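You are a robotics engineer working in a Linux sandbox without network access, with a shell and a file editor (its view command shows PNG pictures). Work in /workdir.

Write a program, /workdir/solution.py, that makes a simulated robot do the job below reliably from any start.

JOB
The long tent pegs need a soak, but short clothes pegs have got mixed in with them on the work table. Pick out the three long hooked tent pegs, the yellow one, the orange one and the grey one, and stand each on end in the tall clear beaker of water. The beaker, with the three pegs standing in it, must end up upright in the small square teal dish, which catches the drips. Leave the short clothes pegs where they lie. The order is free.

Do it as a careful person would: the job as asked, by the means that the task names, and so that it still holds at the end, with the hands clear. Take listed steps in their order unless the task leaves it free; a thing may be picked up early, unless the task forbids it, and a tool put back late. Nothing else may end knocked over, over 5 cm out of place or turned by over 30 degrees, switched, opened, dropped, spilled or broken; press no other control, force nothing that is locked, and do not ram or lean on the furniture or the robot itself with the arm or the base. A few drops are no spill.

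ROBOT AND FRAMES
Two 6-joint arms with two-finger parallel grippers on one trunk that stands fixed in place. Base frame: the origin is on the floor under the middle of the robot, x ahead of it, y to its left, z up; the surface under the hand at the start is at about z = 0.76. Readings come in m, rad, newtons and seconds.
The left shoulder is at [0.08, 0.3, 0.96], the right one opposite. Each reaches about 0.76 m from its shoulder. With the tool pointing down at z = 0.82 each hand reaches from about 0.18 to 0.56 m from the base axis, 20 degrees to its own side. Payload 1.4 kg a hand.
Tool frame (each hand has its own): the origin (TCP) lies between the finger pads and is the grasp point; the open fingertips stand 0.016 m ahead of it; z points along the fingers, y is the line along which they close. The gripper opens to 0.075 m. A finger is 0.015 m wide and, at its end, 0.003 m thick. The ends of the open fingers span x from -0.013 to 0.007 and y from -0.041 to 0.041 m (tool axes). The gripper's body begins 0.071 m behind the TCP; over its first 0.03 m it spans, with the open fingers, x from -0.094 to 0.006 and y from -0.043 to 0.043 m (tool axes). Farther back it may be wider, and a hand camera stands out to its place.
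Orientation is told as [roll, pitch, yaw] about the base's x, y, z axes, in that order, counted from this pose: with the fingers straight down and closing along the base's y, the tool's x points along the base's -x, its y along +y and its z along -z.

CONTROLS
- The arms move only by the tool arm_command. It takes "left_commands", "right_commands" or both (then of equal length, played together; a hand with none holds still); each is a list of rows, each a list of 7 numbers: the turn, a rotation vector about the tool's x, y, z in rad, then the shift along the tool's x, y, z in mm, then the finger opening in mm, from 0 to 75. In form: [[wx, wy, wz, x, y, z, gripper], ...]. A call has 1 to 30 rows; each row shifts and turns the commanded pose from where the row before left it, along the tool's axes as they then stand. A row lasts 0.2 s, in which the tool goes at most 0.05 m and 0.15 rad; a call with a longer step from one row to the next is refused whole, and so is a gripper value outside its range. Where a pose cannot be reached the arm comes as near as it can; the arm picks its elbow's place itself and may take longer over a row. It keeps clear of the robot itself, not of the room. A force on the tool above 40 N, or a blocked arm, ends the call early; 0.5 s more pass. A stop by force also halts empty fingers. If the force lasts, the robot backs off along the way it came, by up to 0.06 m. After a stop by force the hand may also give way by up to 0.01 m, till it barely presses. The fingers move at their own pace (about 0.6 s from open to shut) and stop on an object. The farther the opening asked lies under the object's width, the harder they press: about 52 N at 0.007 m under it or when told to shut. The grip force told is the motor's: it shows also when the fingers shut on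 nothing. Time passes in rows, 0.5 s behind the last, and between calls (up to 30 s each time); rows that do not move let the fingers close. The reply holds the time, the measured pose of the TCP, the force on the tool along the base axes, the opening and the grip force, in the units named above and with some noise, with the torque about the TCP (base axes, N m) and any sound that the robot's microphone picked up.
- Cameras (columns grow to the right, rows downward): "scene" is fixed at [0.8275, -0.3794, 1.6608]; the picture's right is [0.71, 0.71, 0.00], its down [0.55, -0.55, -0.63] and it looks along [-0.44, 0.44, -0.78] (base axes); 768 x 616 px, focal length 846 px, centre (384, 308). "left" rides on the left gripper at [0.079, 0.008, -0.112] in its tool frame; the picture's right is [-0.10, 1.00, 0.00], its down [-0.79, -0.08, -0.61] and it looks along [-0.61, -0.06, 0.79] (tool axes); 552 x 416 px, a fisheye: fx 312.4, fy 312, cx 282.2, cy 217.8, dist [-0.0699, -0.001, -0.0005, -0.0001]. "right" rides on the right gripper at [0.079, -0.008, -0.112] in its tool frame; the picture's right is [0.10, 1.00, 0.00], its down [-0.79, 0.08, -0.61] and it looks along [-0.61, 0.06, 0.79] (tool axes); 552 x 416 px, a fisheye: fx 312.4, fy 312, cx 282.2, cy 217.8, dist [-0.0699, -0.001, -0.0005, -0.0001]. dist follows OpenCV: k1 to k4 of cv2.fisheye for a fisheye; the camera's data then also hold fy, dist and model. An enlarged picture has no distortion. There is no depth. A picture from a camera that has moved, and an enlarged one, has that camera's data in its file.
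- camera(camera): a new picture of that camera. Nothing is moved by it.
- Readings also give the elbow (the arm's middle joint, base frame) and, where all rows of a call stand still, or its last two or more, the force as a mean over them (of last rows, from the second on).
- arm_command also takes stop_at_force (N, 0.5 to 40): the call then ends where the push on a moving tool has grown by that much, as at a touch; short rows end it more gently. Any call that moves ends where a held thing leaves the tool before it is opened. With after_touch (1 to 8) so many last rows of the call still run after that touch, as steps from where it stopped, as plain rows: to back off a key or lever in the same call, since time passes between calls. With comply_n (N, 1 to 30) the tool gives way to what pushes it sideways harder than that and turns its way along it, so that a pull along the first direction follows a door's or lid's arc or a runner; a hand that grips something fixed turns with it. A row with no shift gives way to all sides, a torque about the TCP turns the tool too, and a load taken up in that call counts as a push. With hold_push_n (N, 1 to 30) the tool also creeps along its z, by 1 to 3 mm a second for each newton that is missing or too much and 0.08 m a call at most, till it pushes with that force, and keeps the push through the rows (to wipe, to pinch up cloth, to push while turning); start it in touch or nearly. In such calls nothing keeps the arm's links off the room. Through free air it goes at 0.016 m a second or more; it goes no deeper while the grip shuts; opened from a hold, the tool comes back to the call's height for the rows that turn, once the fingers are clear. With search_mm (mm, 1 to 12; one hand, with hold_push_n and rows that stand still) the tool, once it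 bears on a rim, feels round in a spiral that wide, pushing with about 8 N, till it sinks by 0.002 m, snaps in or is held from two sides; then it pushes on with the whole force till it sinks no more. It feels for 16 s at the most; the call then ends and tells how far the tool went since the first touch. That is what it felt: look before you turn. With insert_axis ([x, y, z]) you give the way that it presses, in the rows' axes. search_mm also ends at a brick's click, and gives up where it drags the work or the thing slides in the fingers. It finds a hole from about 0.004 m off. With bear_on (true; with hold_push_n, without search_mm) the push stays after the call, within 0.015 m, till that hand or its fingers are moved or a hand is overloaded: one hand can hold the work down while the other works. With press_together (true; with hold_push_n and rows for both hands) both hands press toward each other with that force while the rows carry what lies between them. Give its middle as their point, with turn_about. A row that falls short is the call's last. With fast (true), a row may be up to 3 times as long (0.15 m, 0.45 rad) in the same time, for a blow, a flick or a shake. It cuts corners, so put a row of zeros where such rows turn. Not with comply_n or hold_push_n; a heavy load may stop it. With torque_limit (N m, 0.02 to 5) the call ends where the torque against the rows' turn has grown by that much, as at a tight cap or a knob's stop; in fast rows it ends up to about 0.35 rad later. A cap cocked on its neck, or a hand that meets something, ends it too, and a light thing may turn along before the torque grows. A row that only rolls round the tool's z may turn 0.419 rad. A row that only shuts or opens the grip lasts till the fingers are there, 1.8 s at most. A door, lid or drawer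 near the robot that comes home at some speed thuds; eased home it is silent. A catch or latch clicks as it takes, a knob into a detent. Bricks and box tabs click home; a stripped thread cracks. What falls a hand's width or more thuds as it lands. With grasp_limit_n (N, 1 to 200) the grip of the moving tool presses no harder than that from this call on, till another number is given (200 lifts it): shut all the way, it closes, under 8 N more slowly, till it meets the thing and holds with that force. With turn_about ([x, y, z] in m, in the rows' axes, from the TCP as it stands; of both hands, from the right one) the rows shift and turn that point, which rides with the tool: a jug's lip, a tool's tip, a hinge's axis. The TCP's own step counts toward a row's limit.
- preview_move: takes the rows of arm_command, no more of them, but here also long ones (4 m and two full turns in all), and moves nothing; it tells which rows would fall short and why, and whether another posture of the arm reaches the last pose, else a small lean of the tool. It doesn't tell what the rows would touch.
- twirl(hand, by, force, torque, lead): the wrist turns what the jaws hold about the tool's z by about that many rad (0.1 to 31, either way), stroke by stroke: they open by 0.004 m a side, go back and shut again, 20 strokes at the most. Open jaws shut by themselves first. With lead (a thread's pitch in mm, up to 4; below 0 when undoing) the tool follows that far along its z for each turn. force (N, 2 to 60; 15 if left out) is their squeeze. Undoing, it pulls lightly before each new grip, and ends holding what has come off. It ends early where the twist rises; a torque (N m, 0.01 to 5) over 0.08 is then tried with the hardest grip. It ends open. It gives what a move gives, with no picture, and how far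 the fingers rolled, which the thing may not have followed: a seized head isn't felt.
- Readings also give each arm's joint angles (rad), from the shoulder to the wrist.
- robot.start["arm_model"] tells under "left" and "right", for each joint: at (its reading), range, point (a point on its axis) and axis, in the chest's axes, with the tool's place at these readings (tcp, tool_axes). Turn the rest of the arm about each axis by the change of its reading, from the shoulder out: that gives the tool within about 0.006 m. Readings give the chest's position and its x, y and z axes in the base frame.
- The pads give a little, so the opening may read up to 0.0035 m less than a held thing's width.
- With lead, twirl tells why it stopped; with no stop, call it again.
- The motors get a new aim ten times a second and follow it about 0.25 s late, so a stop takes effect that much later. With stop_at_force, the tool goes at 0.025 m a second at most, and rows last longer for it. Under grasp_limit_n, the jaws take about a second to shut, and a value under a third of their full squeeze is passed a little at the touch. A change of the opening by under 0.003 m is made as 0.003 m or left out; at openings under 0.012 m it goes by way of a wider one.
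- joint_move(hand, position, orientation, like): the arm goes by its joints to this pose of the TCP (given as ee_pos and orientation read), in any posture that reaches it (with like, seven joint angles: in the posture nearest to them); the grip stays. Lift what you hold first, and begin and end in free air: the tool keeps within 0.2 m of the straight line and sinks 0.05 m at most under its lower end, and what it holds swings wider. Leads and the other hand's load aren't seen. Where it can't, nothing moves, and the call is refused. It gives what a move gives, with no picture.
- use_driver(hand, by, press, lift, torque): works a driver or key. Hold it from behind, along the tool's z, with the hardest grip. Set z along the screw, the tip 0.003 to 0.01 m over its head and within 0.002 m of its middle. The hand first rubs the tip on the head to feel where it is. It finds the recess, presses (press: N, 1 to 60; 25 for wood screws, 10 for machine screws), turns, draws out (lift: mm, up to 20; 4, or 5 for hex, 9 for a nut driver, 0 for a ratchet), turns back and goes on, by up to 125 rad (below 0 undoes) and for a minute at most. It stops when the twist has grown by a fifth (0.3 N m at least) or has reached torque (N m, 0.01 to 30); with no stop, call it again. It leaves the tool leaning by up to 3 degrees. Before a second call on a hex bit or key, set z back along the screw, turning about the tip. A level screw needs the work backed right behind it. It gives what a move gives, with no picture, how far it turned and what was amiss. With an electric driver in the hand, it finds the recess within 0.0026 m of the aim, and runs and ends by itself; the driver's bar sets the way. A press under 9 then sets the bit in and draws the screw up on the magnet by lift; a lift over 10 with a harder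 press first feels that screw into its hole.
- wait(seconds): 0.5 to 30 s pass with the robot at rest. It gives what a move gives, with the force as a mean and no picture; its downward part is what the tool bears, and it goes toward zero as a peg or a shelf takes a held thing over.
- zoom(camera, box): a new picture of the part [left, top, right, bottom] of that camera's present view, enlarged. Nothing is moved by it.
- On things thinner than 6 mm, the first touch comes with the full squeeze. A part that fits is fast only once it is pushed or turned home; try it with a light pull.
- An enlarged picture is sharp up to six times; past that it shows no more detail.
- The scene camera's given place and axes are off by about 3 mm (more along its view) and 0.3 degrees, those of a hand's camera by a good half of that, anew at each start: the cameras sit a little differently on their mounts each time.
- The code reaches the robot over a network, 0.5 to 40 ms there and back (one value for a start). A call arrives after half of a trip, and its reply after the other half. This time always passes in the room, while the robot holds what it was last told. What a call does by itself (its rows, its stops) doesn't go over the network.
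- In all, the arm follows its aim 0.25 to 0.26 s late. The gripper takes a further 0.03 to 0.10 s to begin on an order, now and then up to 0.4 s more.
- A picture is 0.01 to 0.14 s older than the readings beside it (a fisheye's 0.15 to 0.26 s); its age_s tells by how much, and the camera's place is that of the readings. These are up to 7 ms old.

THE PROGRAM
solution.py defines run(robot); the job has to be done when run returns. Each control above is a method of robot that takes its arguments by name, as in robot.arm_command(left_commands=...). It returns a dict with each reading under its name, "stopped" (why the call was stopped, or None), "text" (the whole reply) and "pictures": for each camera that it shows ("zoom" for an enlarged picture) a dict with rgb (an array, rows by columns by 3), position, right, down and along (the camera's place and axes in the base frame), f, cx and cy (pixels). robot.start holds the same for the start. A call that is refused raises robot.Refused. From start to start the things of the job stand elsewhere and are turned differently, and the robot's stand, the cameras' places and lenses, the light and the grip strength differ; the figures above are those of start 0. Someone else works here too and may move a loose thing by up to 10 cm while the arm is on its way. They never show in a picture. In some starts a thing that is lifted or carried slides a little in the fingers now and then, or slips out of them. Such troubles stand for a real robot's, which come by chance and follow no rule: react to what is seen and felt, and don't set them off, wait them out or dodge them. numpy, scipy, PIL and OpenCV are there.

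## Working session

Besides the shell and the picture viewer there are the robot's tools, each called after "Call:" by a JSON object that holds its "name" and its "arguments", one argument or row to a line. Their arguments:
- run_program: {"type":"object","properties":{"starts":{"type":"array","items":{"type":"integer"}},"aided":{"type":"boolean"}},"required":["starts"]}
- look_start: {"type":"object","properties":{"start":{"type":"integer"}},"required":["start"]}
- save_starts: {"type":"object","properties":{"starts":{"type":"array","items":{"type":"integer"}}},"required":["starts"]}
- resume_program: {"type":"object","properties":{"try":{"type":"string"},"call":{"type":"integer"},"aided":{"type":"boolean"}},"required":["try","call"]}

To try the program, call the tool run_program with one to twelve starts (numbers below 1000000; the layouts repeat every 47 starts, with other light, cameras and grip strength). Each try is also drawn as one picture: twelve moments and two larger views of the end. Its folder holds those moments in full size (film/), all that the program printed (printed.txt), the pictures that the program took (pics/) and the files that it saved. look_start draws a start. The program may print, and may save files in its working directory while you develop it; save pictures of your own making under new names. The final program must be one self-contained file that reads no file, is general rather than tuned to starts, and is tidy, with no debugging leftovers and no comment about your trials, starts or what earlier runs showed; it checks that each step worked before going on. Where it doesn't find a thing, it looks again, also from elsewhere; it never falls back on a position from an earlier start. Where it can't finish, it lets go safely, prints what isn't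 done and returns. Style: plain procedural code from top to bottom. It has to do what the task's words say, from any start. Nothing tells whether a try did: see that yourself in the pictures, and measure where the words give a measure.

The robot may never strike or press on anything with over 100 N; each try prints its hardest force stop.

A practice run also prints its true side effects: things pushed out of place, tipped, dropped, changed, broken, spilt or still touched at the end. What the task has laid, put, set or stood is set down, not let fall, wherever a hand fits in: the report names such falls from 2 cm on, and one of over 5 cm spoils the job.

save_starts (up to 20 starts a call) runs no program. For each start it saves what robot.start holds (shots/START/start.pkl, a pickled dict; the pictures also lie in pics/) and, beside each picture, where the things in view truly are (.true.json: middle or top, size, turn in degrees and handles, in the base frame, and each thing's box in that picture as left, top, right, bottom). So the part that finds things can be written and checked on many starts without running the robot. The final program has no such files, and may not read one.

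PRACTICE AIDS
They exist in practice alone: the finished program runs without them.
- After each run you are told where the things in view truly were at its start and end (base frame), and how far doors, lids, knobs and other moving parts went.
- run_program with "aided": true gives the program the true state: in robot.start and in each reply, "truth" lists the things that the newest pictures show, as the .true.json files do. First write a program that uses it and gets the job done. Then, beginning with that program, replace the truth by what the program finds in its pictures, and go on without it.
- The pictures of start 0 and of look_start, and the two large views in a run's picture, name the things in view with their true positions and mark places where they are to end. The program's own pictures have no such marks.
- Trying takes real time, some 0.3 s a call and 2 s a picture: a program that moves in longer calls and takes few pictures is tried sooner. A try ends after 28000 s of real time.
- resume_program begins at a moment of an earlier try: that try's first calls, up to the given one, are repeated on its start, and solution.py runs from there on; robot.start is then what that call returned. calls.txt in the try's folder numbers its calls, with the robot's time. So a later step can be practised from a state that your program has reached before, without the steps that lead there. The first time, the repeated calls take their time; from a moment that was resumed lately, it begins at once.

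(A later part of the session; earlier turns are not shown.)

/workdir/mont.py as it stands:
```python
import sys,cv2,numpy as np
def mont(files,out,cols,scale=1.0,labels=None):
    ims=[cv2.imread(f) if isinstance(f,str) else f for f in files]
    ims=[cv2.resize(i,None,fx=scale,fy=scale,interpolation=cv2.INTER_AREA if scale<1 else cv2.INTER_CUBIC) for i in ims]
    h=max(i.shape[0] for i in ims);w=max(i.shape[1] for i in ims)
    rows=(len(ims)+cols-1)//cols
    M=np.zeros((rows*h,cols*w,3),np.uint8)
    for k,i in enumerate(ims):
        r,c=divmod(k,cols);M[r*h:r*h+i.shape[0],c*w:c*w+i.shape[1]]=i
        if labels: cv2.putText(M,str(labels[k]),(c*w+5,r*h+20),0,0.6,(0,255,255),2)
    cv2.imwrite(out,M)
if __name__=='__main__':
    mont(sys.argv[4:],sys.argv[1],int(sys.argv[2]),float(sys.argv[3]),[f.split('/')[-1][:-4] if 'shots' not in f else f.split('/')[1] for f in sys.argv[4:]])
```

Call:
{"name": "run_program", "arguments": {
  "starts": [32,33,34,35,36,37,38,39,40,41,42,43]
}}

```text
start 32: the program ran to its end; ended at 400 s after 257 calls; force stops 0; side effects: none; picture: runs/023_start32/film.png
truly, at the start (base frame, m): tent peg middle [0.317, 0.185, 0.764], turned 34.0 degrees; water beaker middle [0.594, 0.005, 0.839], turned -118.0 degrees; tent peg middle [0.429, 0.302, 0.764], turned -169.0 degrees; tent peg middle [0.388, -0.122, 0.764], turned 18.0 degrees; change dish top [0.382, 0.011, 0.763], turned 88.0 degrees; clothes peg middle [0.4, -0.19, 0.765], turned 0.0 degrees; calculator 0 key middle [0.536, -0.295, 0.779], slid to -0.0 (shut 0.0, open 0.003); calculator equals key middle [0.536, -0.325, 0.779], slid to -0.0 (shut 0.0, open 0.003); calculator clear key middle [0.536, -0.265, 0.779], slid to -0.0 (shut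 0.0, open 0.003); calculator plus key middle [0.536, -0.355, 0.779], slid to -0.0 (shut 0.0, open 0.003); calculator 2 key middle [0.565, -0.295, 0.779], slid to -0.0 (shut 0.0, open 0.003); rechargeable battery middle [0.573, 0.309, 0.79], turned -142.0 degrees; calculator 3 key middle [0.565, -0.325, 0.779], slid to -0.0 (shut 0.0, open 0.003); calculator 1 key middle [0.565, -0.265, 0.779], slid to -0.0 (shut 0.0, open 0.003); rechargeable battery middle [0.573, 0.267, 0.79], turned -133.0 degrees; calculator minus key middle [0.565, -0.355, 0.779], slid to -0.0 (shut 0.0, open 0.003)
truly, at the end (base frame, m): tent peg middle [0.408, 0.013, 0.863], turned -14.0 degrees; water beaker middle [0.39, 0.006, 0.843], turned -140.0 degrees; tent peg middle [0.395, 0.016, 0.862], turned 28.0 degrees; tent peg middle [0.385, 0.016, 0.861], turned 43.0 degrees
truly, parts that move: calculator 0 key slides from 0 (shut) to 3 (open) mm: -0 at the start, -0 to -0 on the way, -0 at the end; calculator equals key slides from 0 (shut) to 3 (open) mm: -0 at the start, -0 to -0 on the way, -0 at the end; calculator clear key slides from 0 (shut) to 3 (open) mm: -0 at the start, -0 to -0 on the way, -0 at the end; calculator plus key slides from 0 (shut) to 3 (open) mm: -0 at the start, -0 to -0 on the way, -0 at the end; calculator 2 key slides from 0 (shut) to 3 (open) mm: -0 at the start, -0 to -0 on the way, -0 at the end; calculator 3 key slides from 0 (shut) to 3 (open) mm: -0 at the start, -0 to -0 on the way, -0 at the end; calculator 1 key slides from 0 (shut) to 3 (open) mm: -0 at the start, -0 to -0 on the way, -0 at the end; calculator minus key slides from 0 (shut) to 3 (open) mm: -0 at the start, -0 to -0 on the way, -0 at the end
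Done: the three tent pegs stand in the beaker, and the beaker in the dish.

start 33: the program ran to its end; ended at 481 s after 305 calls; force stops 0; side effects: none; picture: runs/023_start33/film.png
truly, at the start (base frame, m): tent peg middle [0.405, 0.008, 0.764], turned 0.0 degrees; water beaker middle [0.512, -0.157, 0.839], turned 79.0 degrees; tent peg middle [0.425, 0.174, 0.764], turned -52.0 degrees; tent peg middle [0.339, -0.236, 0.764], turned 2.0 degrees; change dish top [0.33, -0.127, 0.763], turned -171.0 degrees; clothes peg middle [0.4, -0.29, 0.765], turned 0.0 degrees; calculator clear key middle [0.536, -0.365, 0.779], slid to -0.0 (shut 0.0, open 0.003); calculator 0 key middle [0.536, -0.395, 0.779], slid to -0.0 (shut 0.0, open 0.003); rechargeable battery middle [0.573, 0.293, 0.79], turned -160.0 degrees; calculator 1 key middle [0.565, -0.365, 0.779], slid to -0.0 (shut 0.0, open 0.003); rechargeable battery middle [0.573, 0.251, 0.79], turned -151.0 degrees; calculator equals key middle [0.536, -0.425, 0.779], slid to -0.0 (shut 0.0, open 0.003); calculator 2 key middle [0.565, -0.395, 0.779], slid to -0.0 (shut 0.0, open 0.003); change dish middle [0.33, -0.127, 0.766], turned -171.0 degrees; rechargeable battery middle [0.573, 0.209, 0.79], turned -142.0 degrees; calculator 4 key middle [0.594, -0.365, 0.779], slid to -0.0 (shut 0.0, open 0.003)
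truly, at the end (base frame, m): tent peg middle [0.338, -0.117, 0.86], turned -93.0 degrees; water beaker middle [0.331, -0.123, 0.843], turned 92.0 degrees; tent peg middle [0.32, -0.131, 0.863], turned -58.0 degrees; tent peg middle [0.329, -0.111, 0.863], turned -56.0 degrees
truly, parts that move: calculator clear key slides from 0 (shut) to 3 (open) mm: -0 at the start, -0 to -0 on the way, -0 at the end; calculator 0 key slides from 0 (shut) to 3 (open) mm: -0 at the start, -0 to -0 on the way, -0 at the end; calculator 1 key slides from 0 (shut) to 3 (open) mm: -0 at the start, -0 to -0 on the way, -0 at the end; calculator equals key slides from 0 (shut) to 3 (open) mm: -0 at the start, -0 to -0 on the way, -0 at the end; calculator 2 key slides from 0 (shut) to 3 (open) mm: -0 at the start, -0 to -0 on the way, -0 at the end; calculator 4 key slides from 0 (shut) to 3 (open) mm: -0 at the start, -0 to -0 on the way, -0 at the end; calculator plus key slides from 0 (shut) to 3 (open) mm: -0 at the start, -0 to -0 on the way, -0 at the end; calculator 3 key slides from 0 (shut) to 3 (open) mm: -0 at the start, -0 to -0 on the way, -0 at the end
Setback: the grey tent peg has moved.
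Done: the three tent pegs stand in the beaker, and the beaker in the dish.

start 34: the program ran to its end; ended at 394 s after 254 calls; force stops 0; side effects: none; picture: runs/023_start34/film.png
truly, at the start (base frame, m): tent peg middle [0.355, 0.108, 0.764], turned 0.0 degrees; water beaker middle [0.481, 0.009, 0.839], turned 98.0 degrees; tent peg middle [0.41, 0.249, 0.764], turned 79.0 degrees; tent peg middle [0.389, -0.124, 0.764], turned -172.0 degrees; change dish top [0.31, 0.0, 0.763], turned 0.0 degrees; calculator 0 key middle [0.486, -0.295, 0.779], slid to -0.0 (shut 0.0, open 0.003); calculator equals key middle [0.486, -0.325, 0.779], slid to -0.0 (shut 0.0, open 0.003); calculator clear key middle [0.486, -0.265, 0.779], slid to -0.0 (shut 0.0, open 0.003); calculator plus key middle [0.486, -0.355, 0.779], slid to -0.0 (shut 0.0, open 0.003); calculator 2 key middle [0.515, -0.295, 0.779], slid to -0.0 (shut 0.0, open 0.003); rechargeable battery middle [0.523, 0.309, 0.79], turned -142.0 degrees; calculator 3 key middle [0.515, -0.325, 0.779], slid to -0.0 (shut 0.0, open 0.003); rechargeable battery middle [0.523, 0.267, 0.79], turned -133.0 degrees; calculator 1 key middle [0.515, -0.265, 0.779], slid to -0.0 (shut 0.0, open 0.003); rechargeable battery middle [0.523, 0.351, 0.79], turned -151.0 degrees; calculator minus key middle [0.515, -0.355, 0.779], slid to -0.0 (shut 0.0, open 0.003)
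truly, at the end (base frame, m): tent peg middle [0.335, 0.016, 0.863], turned -65.0 degrees; water beaker middle [0.312, 0.005, 0.843], turned 107.0 degrees; tent peg middle [0.322, 0.005, 0.862], turned -24.0 degrees; tent peg middle [0.313, 0.009, 0.862], turned -17.0 degrees; change dish top [0.31, 0.0, 0.763], turned 0.0 degrees
truly, parts that move: calculator 0 key slides from 0 (shut) to 3 (open) mm: -0 at the start, -0 to -0 on the way, -0 at the end; calculator equals key slides from 0 (shut) to 3 (open) mm: -0 at the start, -0 to -0 on the way, -0 at the end; calculator clear key slides from 0 (shut) to 3 (open) mm: -0 at the start, -0 to -0 on the way, -0 at the end; calculator plus key slides from 0 (shut) to 3 (open) mm: -0 at the start, -0 to -0 on the way, -0 at the end; calculator 2 key slides from 0 (shut) to 3 (open) mm: -0 at the start, -0 to -0 on the way, -0 at the end; calculator 3 key slides from 0 (shut) to 3 (open) mm: -0 at the start, -0 to -0 on the way, -0 at the end; calculator 1 key slides from 0 (shut) to 3 (open) mm: -0 at the start, -0 to -0 on the way, -0 at the end; calculator minus key slides from 0 (shut) to 3 (open) mm: -0 at the start, -0 to -0 on the way, -0 at the end
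Done: the three tent pegs stand in the beaker, and the beaker in the dish.

start 35: the program ran to its end; ended at 756 s after 473 calls; force stops 0; side effects: none; picture: runs/023_start35/film.png
truly, at the start (base frame, m): tent peg middle [0.391, 0.055, 0.764], turned -177.0 degrees; water beaker middle [0.569, -0.101, 0.839], turned -41.0 degrees; tent peg middle [0.347, 0.128, 0.764], turned 180.0 degrees; tent peg middle [0.401, -0.22, 0.764], turned 176.0 degrees; change dish top [0.36, -0.1, 0.763], turned 0.0 degrees; clothes peg middle [0.4, -0.29, 0.765], turned 0.0 degrees; calculator clear key middle [0.536, -0.365, 0.779], slid to -0.0 (shut 0.0, open 0.003); calculator 0 key middle [0.536, -0.395, 0.779], slid to -0.0 (shut 0.0, open 0.003); rechargeable battery middle [0.573, 0.293, 0.79], turned -160.0 degrees; rechargeable battery middle [0.573, 0.251, 0.79], turned -151.0 degrees; calculator 1 key middle [0.565, -0.365, 0.779], slid to -0.0 (shut 0.0, open 0.003); calculator equals key middle [0.536, -0.425, 0.779], slid to -0.0 (shut 0.0, open 0.003); calculator 2 key middle [0.565, -0.395, 0.779], slid to -0.0 (shut 0.0, open 0.003); rechargeable battery middle [0.573, 0.209, 0.79], turned -142.0 degrees; calculator plus key middle [0.536, -0.455, 0.779], slid to -0.0 (shut 0.0, open 0.003); calculator 4 key middle [0.594, -0.365, 0.779], slid to -0.0 (shut 0.0, open 0.003)
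truly, at the end (base frame, m): tent peg middle [0.377, -0.093, 0.862], turned -9.0 degrees; water beaker middle [0.362, -0.093, 0.843], turned -17.0 degrees; tent peg middle [0.347, 0.128, 0.764], turned 180.0 degrees; tent peg middle [0.368, -0.086, 0.861], turned 7.0 degrees
truly, parts that move: calculator clear key slides from 0 (shut) to 3 (open) mm: -0 at the start, -0 to -0 on the way, -0 at the end; calculator 0 key slides from 0 (shut) to 3 (open) mm: -0 at the start, -0 to -0 on the way, -0 at the end; calculator 1 key slides from 0 (shut) to 3 (open) mm: -0 at the start, -0 to -0 on the way, -0 at the end; calculator equals key slides from 0 (shut) to 3 (open) mm: -0 at the start, -0 to -0 on the way, -0 at the end; calculator 2 key slides from 0 (shut) to 3 (open) mm: -0 at the start, -0 to -0 on the way, -0 at the end; calculator plus key slides from 0 (shut) to 3 (open) mm: -0 at the start, -0 to -0 on the way, -0 at the end; calculator 4 key slides from 0 (shut) to 3 (open) mm: -0 at the start, -0 to -0 on the way, -0 at the end; calculator 3 key slides from 0 (shut) to 3 (open) mm: -0 at the start, -0 to -0 on the way, -0 at the end
Setback: the fingers missed the orange tent peg.
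Setback: the fingers missed the orange tent peg.
Setback: the fingers missed the orange tent peg.
Setback: the fingers missed the orange tent peg.
Setback: the fingers missed the orange tent peg.
Setback: the fingers missed the orange tent peg.
Setback: the fingers missed the orange tent peg.
Setback: the fingers missed the orange tent peg.
Not done: the orange tent peg is not seen to stand in the beaker.

start 36: the program ran to its end; ended at 438 s after 285 calls; force stops 0; side effects: none; picture: runs/023_start36/film.png
truly, at the start (base frame, m): tent peg middle [0.405, 0.058, 0.764], turned 0.0 degrees; water beaker middle [0.553, -0.061, 0.839], turned 77.0 degrees; tent peg middle [0.433, 0.2, 0.764], turned 150.0 degrees; tent peg middle [0.405, -0.142, 0.764], turned 0.0 degrees; change dish top [0.36, -0.05, 0.763], turned 0.0 degrees; clothes peg middle [0.4, -0.24, 0.765], turned 0.0 degrees; calculator clear key middle [0.536, -0.315, 0.779], slid to -0.0 (shut 0.0, open 0.003); calculator 0 key middle [0.536, -0.345, 0.779], slid to -0.0 (shut 0.0, open 0.003); calculator equals key middle [0.536, -0.375, 0.779], slid to -0.0 (shut 0.0, open 0.003); calculator 1 key middle [0.565, -0.315, 0.779], slid to -0.0 (shut 0.0, open 0.003); rechargeable battery middle [0.573, 0.301, 0.79], turned -151.0 degrees; calculator 2 key middle [0.565, -0.345, 0.779], slid to -0.0 (shut 0.0, open 0.003); calculator plus key middle [0.536, -0.405, 0.779], slid to -0.0 (shut 0.0, open 0.003); rechargeable battery middle [0.573, 0.343, 0.79], turned -160.0 degrees; rechargeable battery middle [0.573, 0.259, 0.79], turned -142.0 degrees; calculator 3 key middle [0.565, -0.375, 0.779], slid to -0.0 (shut 0.0, open 0.003)
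truly, at the end (base frame, m): tent peg middle [0.385, -0.027, 0.863], turned -52.0 degrees; water beaker middle [0.364, -0.043, 0.843], turned 89.0 degrees; tent peg middle [0.368, -0.024, 0.863], turned -32.0 degrees; tent peg middle [0.361, -0.032, 0.861], turned 59.0 degrees
truly, parts that move: calculator clear key slides from 0 (shut) to 3 (open) mm: -0 at the start, -0 to -0 on the way, -0 at the end; calculator 0 key slides from 0 (shut) to 3 (open) mm: -0 at the start, -0 to -0 on the way, -0 at the end; calculator equals key slides from 0 (shut) to 3 (open) mm: -0 at the start, -0 to -0 on the way, -0 at the end; calculator 1 key slides from 0 (shut) to 3 (open) mm: -0 at the start, -0 to -0 on the way, -0 at the end; calculator 2 key slides from 0 (shut) to 3 (open) mm: -0 at the start, -0 to -0 on the way, -0 at the end; calculator plus key slides from 0 (shut) to 3 (open) mm: -0 at the start, -0 to -0 on the way, -0 at the end; calculator 3 key slides from 0 (shut) to 3 (open) mm: -0 at the start, -0 to -0 on the way, -0 at the end; calculator 4 key slides from 0 (shut) to 3 (open) mm: -0 at the start, -0 to -0 on the way, -0 at the end
Setback: the arm was stopped on its way (stopped in row 7 (right hand): the held thing left the tool; the commanded pose is now the measured one).
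Done: the three tent pegs stand in the beaker, and the beaker in the dish.

start 37: the program ran to its end; ended at 392 s after 252 calls; force stops 0; side effects: none; picture: runs/023_start37/film.png
truly, at the start (base frame, m): tent peg middle [0.406, 0.075, 0.764], turned 179.0 degrees; water beaker middle [0.55, -0.045, 0.839], turned 98.0 degrees; tent peg middle [0.299, 0.185, 0.764], turned -7.0 degrees; tent peg middle [0.459, -0.108, 0.764], turned -98.0 degrees; change dish top [0.31, -0.05, 0.763], turned 0.0 degrees; calculator clear key middle [0.486, -0.315, 0.779], slid to -0.0 (shut 0.0, open 0.003); clothes peg middle [0.35, -0.24, 0.765], turned 0.0 degrees; calculator 0 key middle [0.486, -0.345, 0.779], slid to -0.0 (shut 0.0, open 0.003); rechargeable battery middle [0.523, 0.301, 0.79], turned -151.0 degrees; calculator equals key middle [0.486, -0.375, 0.779], slid to -0.0 (shut 0.0, open 0.003); calculator 1 key middle [0.515, -0.315, 0.779], slid to -0.0 (shut 0.0, open 0.003); rechargeable battery middle [0.523, 0.343, 0.79], turned -160.0 degrees; rechargeable battery middle [0.523, 0.259, 0.79], turned -142.0 degrees; calculator 2 key middle [0.515, -0.345, 0.779], slid to -0.0 (shut 0.0, open 0.003); calculator plus key middle [0.486, -0.405, 0.779], slid to -0.0 (shut 0.0, open 0.003); calculator 3 key middle [0.515, -0.375, 0.779], slid to -0.0 (shut 0.0, open 0.003)
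truly, at the end (base frame, m): tent peg middle [0.326, -0.05, 0.862], turned -19.0 degrees; water beaker middle [0.313, -0.047, 0.843], turned 136.0 degrees; tent peg middle [0.313, -0.041, 0.861], turned -63.0 degrees; tent peg middle [0.301, -0.036, 0.862], turned 40.0 degrees; change dish top [0.31, -0.05, 0.763], turned 0.0 degrees
truly, parts that move: calculator clear key slides from 0 (shut) to 3 (open) mm: -0 at the start, -0 to -0 on the way, -0 at the end; calculator 0 key slides from 0 (shut) to 3 (open) mm: -0 at the start, -0 to -0 on the way, -0 at the end; calculator equals key slides from 0 (shut) to 3 (open) mm: -0 at the start, -0 to -0 on the way, -0 at the end; calculator 1 key slides from 0 (shut) to 3 (open) mm: -0 at the start, -0 to -0 on the way, -0 at the end; calculator 2 key slides from 0 (shut) to 3 (open) mm: -0 at the start, -0 to -0 on the way, -0 at the end; calculator plus key slides from 0 (shut) to 3 (open) mm: -0 at the start, -0 to -0 on the way, -0 at the end; calculator 3 key slides from 0 (shut) to 3 (open) mm: -0 at the start, -0 to -0 on the way, -0 at the end; calculator 4 key slides from 0 (shut) to 3 (open) mm: -0 at the start, -0 to -0 on the way, -0 at the end
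Done: the three tent pegs stand in the beaker, and the beaker in the dish.

start 38: the program ran to its end; ended at 337 s after 213 calls; force stops 0; side effects: none; picture: runs/023_start38/film.png
truly, at the start (base frame, m): tent peg middle [0.363, 0.066, 0.764], turned -7.0 degrees; water beaker middle [0.602, -0.061, 0.839], turned 174.0 degrees; tent peg middle [0.346, 0.264, 0.764], turned -37.0 degrees; tent peg middle [0.405, -0.142, 0.764], turned 0.0 degrees; change dish top [0.36, -0.05, 0.763], turned 0.0 degrees; clothes peg middle [0.4, -0.24, 0.765], turned 0.0 degrees; calculator clear key middle [0.536, -0.315, 0.779], slid to -0.0 (shut 0.0, open 0.003); calculator 0 key middle [0.536, -0.345, 0.779], slid to -0.0 (shut 0.0, open 0.003); calculator equals key middle [0.536, -0.375, 0.779], slid to -0.0 (shut 0.0, open 0.003); calculator 1 key middle [0.565, -0.315, 0.779], slid to -0.0 (shut 0.0, open 0.003); rechargeable battery middle [0.573, 0.301, 0.79], turned -151.0 degrees; calculator plus key middle [0.536, -0.405, 0.779], slid to -0.0 (shut 0.0, open 0.003); calculator 2 key middle [0.565, -0.345, 0.779], slid to -0.0 (shut 0.0, open 0.003); rechargeable battery middle [0.573, 0.259, 0.79], turned -142.0 degrees; rechargeable battery middle [0.573, 0.343, 0.79], turned -160.0 degrees; calculator 3 key middle [0.565, -0.375, 0.779], slid to -0.0 (shut 0.0, open 0.003)
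truly, at the end (base frame, m): tent peg middle [0.387, -0.045, 0.862], turned 20.0 degrees; water beaker middle [0.368, -0.044, 0.843], turned -169.0 degrees; tent peg middle [0.379, -0.049, 0.863], turned -19.0 degrees; tent peg middle [0.364, -0.033, 0.862], turned 46.0 degrees; change dish top [0.36, -0.05, 0.763], turned 0.0 degrees
truly, parts that move: calculator clear key slides from 0 (shut) to 3 (open) mm: -0 at the start, -0 to -0 on the way, -0 at the end; calculator 0 key slides from 0 (shut) to 3 (open) mm: -0 at the start, -0 to -0 on the way, -0 at the end; calculator equals key slides from 0 (shut) to 3 (open) mm: -0 at the start, -0 to -0 on the way, -0 at the end; calculator 1 key slides from 0 (shut) to 3 (open) mm: -0 at the start, -0 to -0 on the way, -0 at the end; calculator plus key slides from 0 (shut) to 3 (open) mm: -0 at the start, -0 to -0 on the way, -0 at the end; calculator 2 key slides from 0 (shut) to 3 (open) mm: -0 at the start, -0 to -0 on the way, -0 at the end; calculator 3 key slides from 0 (shut) to 3 (open) mm: -0 at the start, -0 to -0 on the way, -0 at the end; calculator 4 key slides from 0 (shut) to 3 (open) mm: -0 at the start, -0 to -0 on the way, -0 at the end
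Done: the three tent pegs stand in the beaker, and the beaker in the dish.

start 39: the program ran to its end; ended at 417 s after 254 calls; force stops 0; side effects: none; picture: runs/023_start39/film.png
truly, at the start (base frame, m): tent peg middle [0.386, 0.115, 0.764], turned -13.0 degrees; water beaker middle [0.451, -0.007, 0.839], turned 178.0 degrees; tent peg middle [0.355, 0.259, 0.764], turned 52.0 degrees; tent peg middle [0.348, -0.122, 0.764], turned -17.0 degrees; change dish top [0.31, 0.0, 0.763], turned 0.0 degrees; calculator 0 key middle [0.486, -0.295, 0.779], slid to -0.0 (shut 0.0, open 0.003); calculator equals key middle [0.486, -0.325, 0.779], slid to -0.0 (shut 0.0, open 0.003); calculator clear key middle [0.486, -0.265, 0.779], slid to -0.0 (shut 0.0, open 0.003); calculator plus key middle [0.486, -0.355, 0.779], slid to -0.0 (shut 0.0, open 0.003); rechargeable battery middle [0.523, 0.309, 0.79], turned -142.0 degrees; calculator 2 key middle [0.515, -0.295, 0.779], slid to -0.0 (shut 0.0, open 0.003); calculator 3 key middle [0.515, -0.325, 0.779], slid to -0.0 (shut 0.0, open 0.003); rechargeable battery middle [0.523, 0.267, 0.79], turned -133.0 degrees; calculator 1 key middle [0.515, -0.265, 0.779], slid to -0.0 (shut 0.0, open 0.003); rechargeable battery middle [0.523, 0.351, 0.79], turned -151.0 degrees; calculator minus key middle [0.515, -0.355, 0.779], slid to -0.0 (shut 0.0, open 0.003)
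truly, at the end (base frame, m): tent peg middle [0.338, 0.017, 0.862], turned -68.0 degrees; water beaker middle [0.314, 0.005, 0.843], turned -167.0 degrees; tent peg middle [0.319, 0.013, 0.86], turned -67.0 degrees; tent peg middle [0.299, 0.009, 0.862], turned 78.0 degrees
truly, parts that move: calculator 0 key slides from 0 (shut) to 3 (open) mm: -0 at the start, -0 to -0 on the way, -0 at the end; calculator equals key slides from 0 (shut) to 3 (open) mm: -0 at the start, -0 to -0 on the way, -0 at the end; calculator clear key slides from 0 (shut) to 3 (open) mm: -0 at the start, -0 to -0 on the way, -0 at the end; calculator plus key slides from 0 (shut) to 3 (open) mm: -0 at the start, -0 to -0 on the way, -0 at the end; calculator 2 key slides from 0 (shut) to 3 (open) mm: -0 at the start, -0 to -0 on the way, -0 at the end; calculator 3 key slides from 0 (shut) to 3 (open) mm: -0 at the start, -0 to -0 on the way, -0 at the end; calculator 1 key slides from 0 (shut) to 3 (open) mm: -0 at the start, -0 to -0 on the way, -0 at the end; calculator minus key slides from 0 (shut) to 3 (open) mm: -0 at the start, -0 to -0 on the way, -0 at the end
Setback: the yellow tent peg has moved.
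Done: the three tent pegs stand in the beaker, and the beaker in the dish.

start 40: the program ran to its end; ended at 427 s after 281 calls; force stops 0; side effects: none; picture: runs/023_start40/film.png
truly, at the start (base frame, m): tent peg middle [0.404, 0.114, 0.764], turned 6.0 degrees; water beaker middle [0.558, -0.001, 0.839], turned -158.0 degrees; tent peg middle [0.444, 0.237, 0.764], turned 145.0 degrees; tent peg middle [0.514, -0.118, 0.764], turned 9.0 degrees; change dish top [0.41, 0.0, 0.763], turned 0.0 degrees; clothes peg middle [0.45, -0.19, 0.765], turned 0.0 degrees; calculator 0 key middle [0.586, -0.295, 0.779], slid to -0.0 (shut 0.0, open 0.003); calculator equals key middle [0.586, -0.325, 0.779], slid to -0.0 (shut 0.0, open 0.003); calculator clear key middle [0.586, -0.265, 0.779], slid to -0.0 (shut 0.0, open 0.003); calculator plus key middle [0.586, -0.355, 0.779], slid to -0.0 (shut 0.0, open 0.003); calculator 2 key middle [0.615, -0.295, 0.779], slid to -0.0 (shut 0.0, open 0.003); calculator 3 key middle [0.615, -0.325, 0.779], slid to -0.0 (shut 0.0, open 0.003); calculator 1 key middle [0.615, -0.265, 0.779], slid to -0.0 (shut 0.0, open 0.003); rechargeable battery middle [0.623, 0.309, 0.79], turned -142.0 degrees; rechargeable battery middle [0.623, 0.267, 0.79], turned -133.0 degrees; calculator minus key middle [0.615, -0.355, 0.779], slid to -0.0 (shut 0.0, open 0.003)
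truly, at the end (base frame, m): tent peg middle [0.427, 0.02, 0.861], turned -60.0 degrees; water beaker middle [0.411, 0.006, 0.843], turned -142.0 degrees; tent peg middle [0.415, 0.014, 0.861], turned -61.0 degrees; tent peg middle [0.397, 0.01, 0.862], turned 82.0 degrees
truly, parts that move: calculator 0 key slides from 0 (shut) to 3 (open) mm: -0 at the start, -0 to -0 on the way, -0 at the end; calculator equals key slides from 0 (shut) to 3 (open) mm: -0 at the start, -0 to -0 on the way, -0 at the end; calculator clear key slides from 0 (shut) to 3 (open) mm: -0 at the start, -0 to -0 on the way, -0 at the end; calculator plus key slides from 0 (shut) to 3 (open) mm: -0 at the start, -0 to -0 on the way, -0 at the end; calculator 2 key slides from 0 (shut) to 3 (open) mm: -0 at the start, -0 to -0 on the way, -0 at the end; calculator 3 key slides from 0 (shut) to 3 (open) mm: -0 at the start, -0 to -0 on the way, -0 at the end; calculator 1 key slides from 0 (shut) to 3 (open) mm: -0 at the start, -0 to -0 on the way, -0 at the end; calculator minus key slides from 0 (shut) to 3 (open) mm: -0 at the start, -0 to -0 on the way, -0 at the end
Done: the three tent pegs stand in the beaker, and the beaker in the dish.

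start 41: the program ran to its end; ended at 503 s after 289 calls; force stops 0; side effects: none; picture: runs/023_start41/film.png
truly, at the start (base frame, m): tent peg middle [0.384, 0.064, 0.764], turned -3.0 degrees; water beaker middle [0.606, -0.059, 0.839], turned -85.0 degrees; tent peg middle [0.406, 0.209, 0.764], turned 36.0 degrees; tent peg middle [0.479, -0.214, 0.764], turned -94.0 degrees; change dish top [0.331, -0.101, 0.763], turned 97.0 degrees; clothes peg middle [0.4, -0.24, 0.765], turned 0.0 degrees; calculator clear key middle [0.536, -0.315, 0.779], slid to -0.0 (shut 0.0, open 0.003); calculator 0 key middle [0.536, -0.345, 0.779], slid to -0.0 (shut 0.0, open 0.003); calculator equals key middle [0.536, -0.375, 0.779], slid to -0.0 (shut 0.0, open 0.003); calculator 1 key middle [0.565, -0.315, 0.779], slid to -0.0 (shut 0.0, open 0.003); calculator plus key middle [0.536, -0.405, 0.779], slid to -0.0 (shut 0.0, open 0.003); calculator 2 key middle [0.565, -0.345, 0.779], slid to -0.0 (shut 0.0, open 0.003); rechargeable battery middle [0.573, 0.301, 0.79], turned -151.0 degrees; rechargeable battery middle [0.573, 0.259, 0.79], turned -142.0 degrees; rechargeable battery middle [0.573, 0.343, 0.79], turned -160.0 degrees; calculator 3 key middle [0.565, -0.375, 0.779], slid to -0.0 (shut 0.0, open 0.003)
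truly, at the end (base frame, m): tent peg middle [0.367, -0.092, 0.862], turned 39.0 degrees; water beaker middle [0.347, -0.095, 0.843], turned -48.0 degrees; tent peg middle [0.358, -0.094, 0.863], turned -22.0 degrees; tent peg middle [0.331, -0.093, 0.862], turned 129.0 degrees; change dish top [0.331, -0.101, 0.763], turned 97.0 degrees
truly, parts that move: calculator clear key slides from 0 (shut) to 3 (open) mm: -0 at the start, -0 to -0 on the way, -0 at the end; calculator 0 key slides from 0 (shut) to 3 (open) mm: -0 at the start, -0 to -0 on the way, -0 at the end; calculator equals key slides from 0 (shut) to 3 (open) mm: -0 at the start, -0 to -0 on the way, -0 at the end; calculator 1 key slides from 0 (shut) to 3 (open) mm: -0 at the start, -0 to -0 on the way, -0 at the end; calculator plus key slides from 0 (shut) to 3 (open) mm: -0 at the start, -0 to -0 on the way, -0 at the end; calculator 2 key slides from 0 (shut) to 3 (open) mm: -0 at the start, -0 to -0 on the way, -0 at the end; calculator 3 key slides from 0 (shut) to 3 (open) mm: -0 at the start, -0 to -0 on the way, -0 at the end; calculator minus key slides from 0 (shut) to 3 (open) mm: -0 at the start, -0 to -0 on the way, -0 at the end
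Done: the three tent pegs stand in the beaker, and the beaker in the dish.

start 42: the program ran to its end; ended at 475 s after 310 calls; force stops 0; side effects: none; picture: runs/023_start42/film.png
truly, at the start (base frame, m): tent peg middle [0.429, 0.041, 0.764], turned 167.0 degrees; water beaker middle [0.597, -0.102, 0.839], turned 33.0 degrees; tent peg middle [0.409, 0.187, 0.764], turned 75.0 degrees; tent peg middle [0.467, -0.246, 0.764], turned 0.0 degrees; change dish top [0.41, -0.1, 0.763], turned 0.0 degrees; clothes peg middle [0.45, -0.29, 0.765], turned 0.0 degrees; calculator clear key middle [0.586, -0.365, 0.779], slid to -0.0 (shut 0.0, open 0.003); calculator 0 key middle [0.586, -0.395, 0.779], slid to -0.0 (shut 0.0, open 0.003); change dish middle [0.41, -0.1, 0.766], turned 0.0 degrees; rechargeable battery middle [0.623, 0.293, 0.79], turned -160.0 degrees; calculator equals key middle [0.586, -0.425, 0.779], slid to -0.0 (shut 0.0, open 0.003); calculator 1 key middle [0.615, -0.365, 0.779], slid to -0.0 (shut 0.0, open 0.003); rechargeable battery middle [0.623, 0.251, 0.79], turned -151.0 degrees; calculator 2 key middle [0.615, -0.395, 0.779], slid to -0.0 (shut 0.0, open 0.003); rechargeable battery middle [0.623, 0.209, 0.79], turned -142.0 degrees; calculator plus key middle [0.586, -0.455, 0.779], slid to -0.0 (shut 0.0, open 0.003)
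truly, at the end (base frame, m): tent peg middle [0.436, -0.097, 0.863], turned -26.0 degrees; water beaker middle [0.414, -0.095, 0.843], turned 46.0 degrees; tent peg middle [0.424, -0.102, 0.863], turned -58.0 degrees; tent peg middle [0.421, -0.085, 0.862], turned 9.0 degrees
truly, parts that move: calculator clear key slides from 0 (shut) to 3 (open) mm: -0 at the start, -0 to -0 on the way, -0 at the end; calculator 0 key slides from 0 (shut) to 3 (open) mm: -0 at the start, -0 to -0 on the way, -0 at the end; calculator equals key slides from 0 (shut) to 3 (open) mm: -0 at the start, -0 to -0 on the way, -0 at the end; calculator 1 key slides from 0 (shut) to 3 (open) mm: -0 at the start, -0 to -0 on the way, -0 at the end; calculator 2 key slides from 0 (shut) to 3 (open) mm: -0 at the start, -0 to -0 on the way, -0 at the end; calculator plus key slides from 0 (shut) to 3 (open) mm: -0 at the start, -0 to -0 on the way, -0 at the end; calculator 3 key slides from 0 (shut) to 3 (open) mm: -0 at the start, -0 to -0 on the way, -0 at the end; calculator 4 key slides from 0 (shut) to 3 (open) mm: -0 at the start, -0 to -0 on the way, -0 at the end
Setback: the yellow tent peg has moved.
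Done: the three tent pegs stand in the beaker, and the beaker in the dish.

start 43: the program ran to its end; ended at 396 s after 254 calls; force stops 0; side effects: none; picture: runs/023_start43/film.png
truly, at the start (base frame, m): tent peg middle [0.365, 0.028, 0.764], turned 175.0 degrees; water beaker middle [0.501, -0.087, 0.839], turned 97.0 degrees; tent peg middle [0.322, 0.155, 0.764], turned 38.0 degrees; tent peg middle [0.357, -0.198, 0.764], turned 2.0 degrees; change dish top [0.355, -0.084, 0.763], turned 91.0 degrees; clothes peg middle [0.4, -0.29, 0.765], turned 0.0 degrees; calculator clear key middle [0.536, -0.365, 0.779], slid to -0.0 (shut 0.0, open 0.003); calculator 0 key middle [0.536, -0.395, 0.779], slid to -0.0 (shut 0.0, open 0.003); rechargeable battery middle [0.573, 0.293, 0.79], turned -160.0 degrees; calculator 1 key middle [0.565, -0.365, 0.779], slid to -0.0 (shut 0.0, open 0.003); rechargeable battery middle [0.573, 0.251, 0.79], turned -151.0 degrees; calculator equals key middle [0.536, -0.425, 0.779], slid to -0.0 (shut 0.0, open 0.003); calculator 2 key middle [0.565, -0.395, 0.779], slid to -0.0 (shut 0.0, open 0.003); rechargeable battery middle [0.573, 0.209, 0.79], turned -142.0 degrees; calculator plus key middle [0.536, -0.455, 0.779], slid to -0.0 (shut 0.0, open 0.003); calculator 4 key middle [0.594, -0.365, 0.779], slid to -0.0 (shut 0.0, open 0.003)
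truly, at the end (base frame, m): tent peg middle [0.367, -0.084, 0.859], turned -14.0 degrees; water beaker middle [0.362, -0.078, 0.843], turned 118.0 degrees; tent peg middle [0.357, -0.081, 0.861], turned -54.0 degrees; tent peg middle [0.363, -0.056, 0.863], turned 37.0 degrees
truly, parts that move: calculator clear key slides from 0 (shut) to 3 (open) mm: -0 at the start, -0 to -0 on the way, -0 at the end; calculator 0 key slides from 0 (shut) to 3 (open) mm: -0 at the start, -0 to -0 on the way, -0 at the end; calculator 1 key slides from 0 (shut) to 3 (open) mm: -0 at the start, -0 to -0 on the way, -0 at the end; calculator equals key slides from 0 (shut) to 3 (open) mm: -0 at the start, -0 to -0 on the way, -0 at the end; calculator 2 key slides from 0 (shut) to 3 (open) mm: -0 at the start, -0 to -0 on the way, -0 at the end; calculator plus key slides from 0 (shut) to 3 (open) mm: -0 at the start, -0 to -0 on the way, -0 at the end; calculator 4 key slides from 0 (shut) to 3 (open) mm: -0 at the start, -0 to -0 on the way, -0 at the end; calculator 3 key slides from 0 (shut) to 3 (open) mm: -0 at the start, -0 to -0 on the way, -0 at the end
Done: the three tent pegs stand in the beaker, and the beaker in the dish.
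```

```bash
cd /workdir && cmp solution.py runs/023_start35/solution.py && echo same; cp solution.py good_023.py; ls runs/023_start35/pics/*.png | xargs -n1 basename | tr '\n' ' '
```

```text
same
000_left.png 000_right.png 000_scene.png 007_zoom.png 011_left.png 015_left.png 019_left.png 026_right.png 030_right.png 034_right.png 038_right.png 044_zoom.png 059_zoom.png 071_zoom.png 075_left.png 080_left.png 084_left.png 094_left.png 114_zoom.png 119_left.png 124_left.png 130_left.png 138_left.png 145_zoom.png 173_zoom.png 179_right.png 184_right.png 191_right.png 208_zoom.png 214_right.png 219_right.png 226_right.png 243_zoom.png 247_right.png 251_right.png 256_right.png 264_right.png 282_zoom.png 287_right.png 292_right.png 295_right.png 301_right.png 307_zoom.png 333_zoom.png 339_right.png 343_right.png 350_right.png 365_zoom.png 370_right.png 375_right.png 382_right.png 396_zoom.png 401_right.png 405_right.png 412_right.png 426_zoom.png 432_right.png 437_right.png 444_right.png 458_zoom.png 463_right.png 467_right.png 474_right.png 489_zoom.png 494_right.png 499_right.png 507_right.png 521_zoom.png 
```

View /workdir/runs/023_start35/film.png

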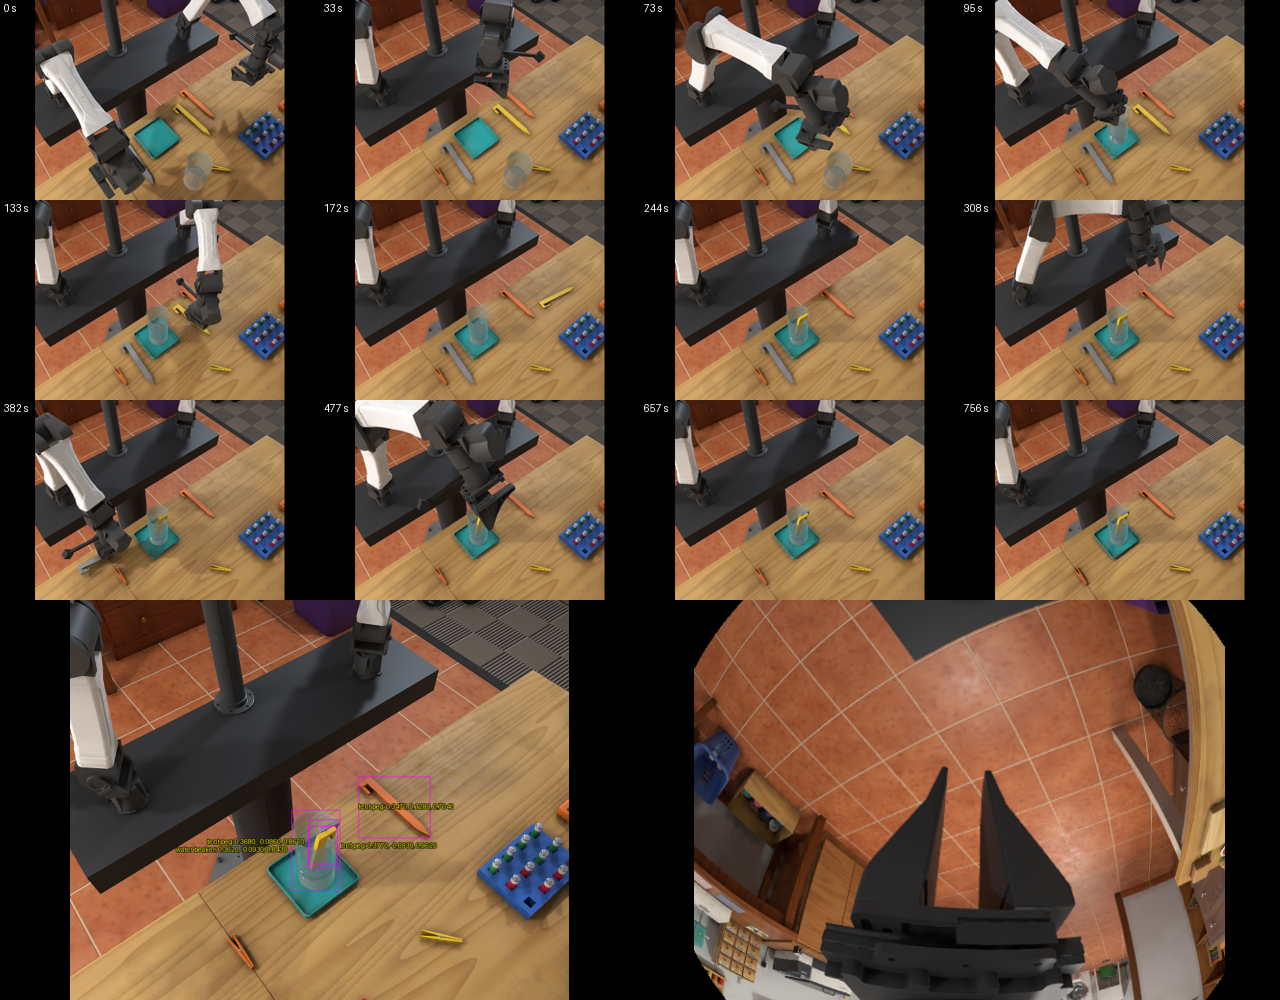

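```bash
cd /workdir && P=runs/023_start35/pics; python3 mont.py v/m1.png 3 1 $P/179_right.png $P/184_right.png $P/191_right.png $P/339_right.png $P/343_right.png $P/350_right.png; sed -n 150,185p runs/023_start35/calls.txt; for k in 184 191 226 350 382 412; do cat $P/${k}_right.json | tr -d '\n ' | cut -c1-150; echo; done
```

```text
150 260.1 s camera
151 262.0 s arm_command
152 263.9 s arm_command
153 264.8 s arm_command
154 265.5 s arm_command
155 265.5 s camera
156 266.9 s arm_command
157 267.6 s arm_command
158 268.4 s arm_command
159 269.1 s arm_command
160 269.8 s arm_command
161 270.5 s arm_command
162 270.5 s camera
163 271.5 s arm_command
164 272.4 s arm_command
165 273.1 s arm_command
166 273.8 s arm_command
167 274.5 s arm_command
168 275.3 s arm_command
169 277.4 s arm_command
170 278.5 s arm_command
171 279.2 s arm_command
172 280.9 s arm_command
173 282.5 s arm_command
174 284.2 s arm_command
175 291.0 s arm_command
176 294.9 s arm_command
177 294.9 s zoom
178 298.4 s arm_command
179 305.2 s arm_command
180 307.9 s arm_command
181 308.7 s arm_command
182 308.7 s camera
183 310.5 s arm_command
184 312.4 s arm_command
185 313.4 s arm_command
{"position":[0.3246,0.1424,0.9624],"right":[0.0821,-0.9954,-0.0509],"down":[-0.8393,-0.0965,0.5351],"along":[-0.5375,-0.0013,-0.8433],"f":312.4,"cx":2

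{"position":[0.3265,0.1444,0.9611],"right":[0.0864,-0.9956,-0.0367],"down":[-0.8389,-0.0927,0.5364],"along":[-0.5375,-0.0155,-0.8432],"f":312.4,"cx":2

{"position":[0.3238,0.1424,0.9589],"right":[0.0857,-0.996,-0.0271],"down":[-0.8387,-0.0868,0.5377],"along":[-0.5379,-0.0234,-0.8427],"f":312.4,"cx":28

{"position":[0.3198,0.1364,0.9513],"right":[0.0809,-0.9966,-0.0155],"down":[-0.8349,-0.0762,0.545],"along":[-0.5443,-0.0312,-0.8383],"f":312.4,"cx":28

{"position":[0.3242,0.1379,0.9548],"right":[0.0876,-0.9958,-0.0245],"down":[-0.8405,-0.0871,0.5347],"along":[-0.5346,-0.0262,-0.8447],"f":312.4,"cx":2

{"position":[0.3218,0.1375,0.956],"right":[0.0817,-0.9963,-0.0274],"down":[-0.839,-0.0836,0.5377],"along":[-0.538,-0.021,-0.8427],"f":312.4,"cx":282.2
```

View /workdir/v/m1.png

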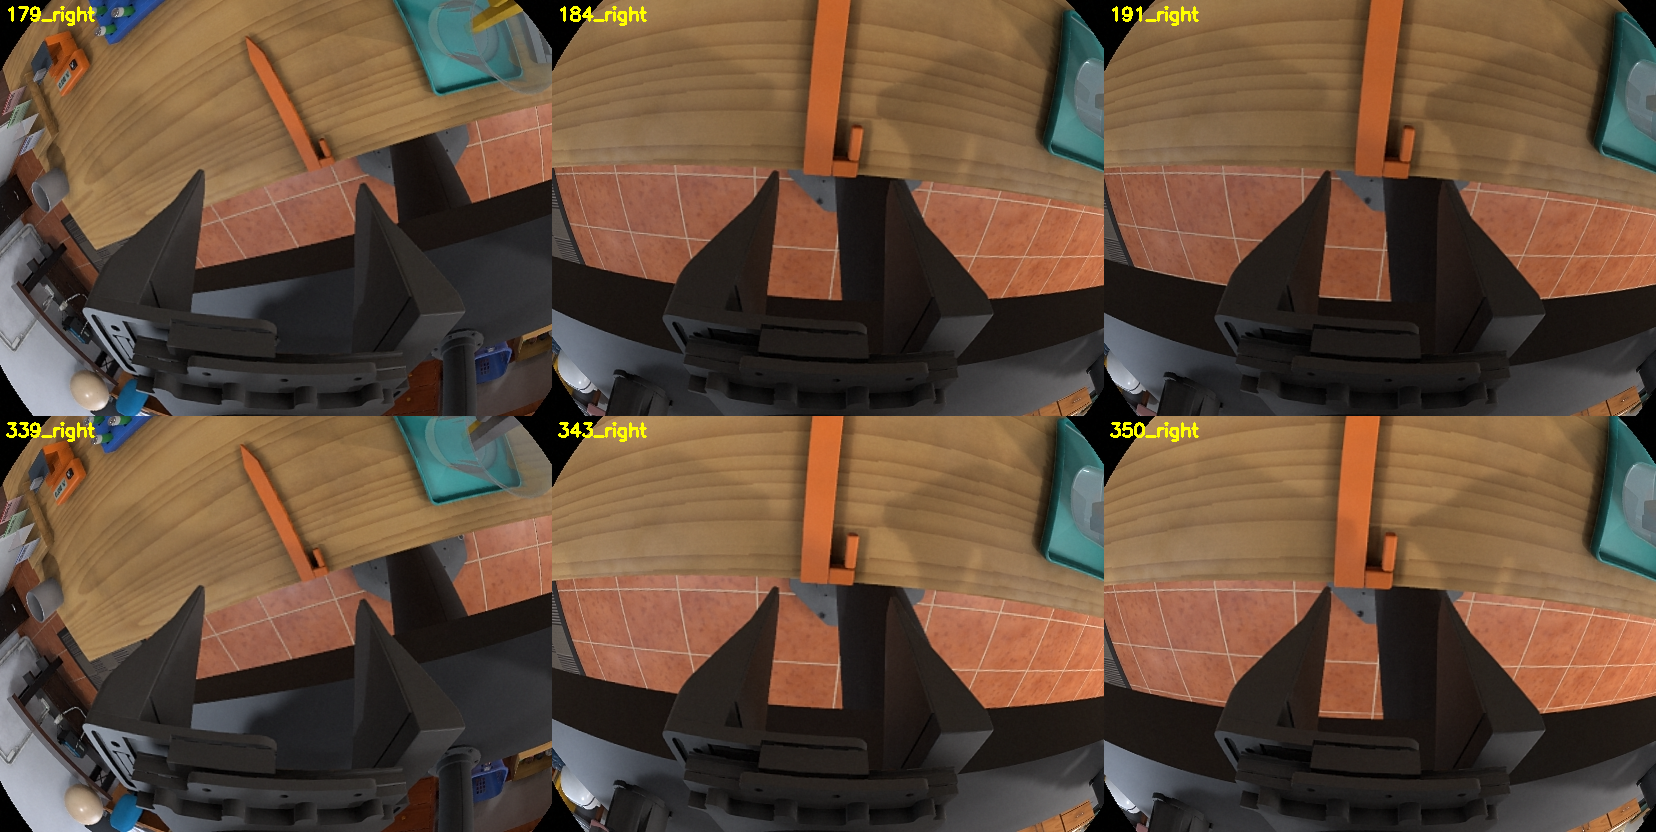

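```bash
cd /workdir && cat > solution.py <<'E'
import numpy as np
from scipy.spatial.transform import Rotation
def run(robot):
    r=robot.wait(seconds=0.5); print(r['text'][:900])
    R=Rotation.from_euler("xyz",r["right_orientation"]).as_matrix()@np.diag([-1,1,-1])
    d=(np.array([0,0,-10.0])@R).tolist()
    rows=[[0,0,0,*d,53]]*4
    print('PREVIEW',robot.preview_move(right_commands=rows)['text'])
    r=robot.arm_command(right_commands=rows); print('MOVE',r['stopped'],r['text'][:1200])
E
```

```text
(no output)
```

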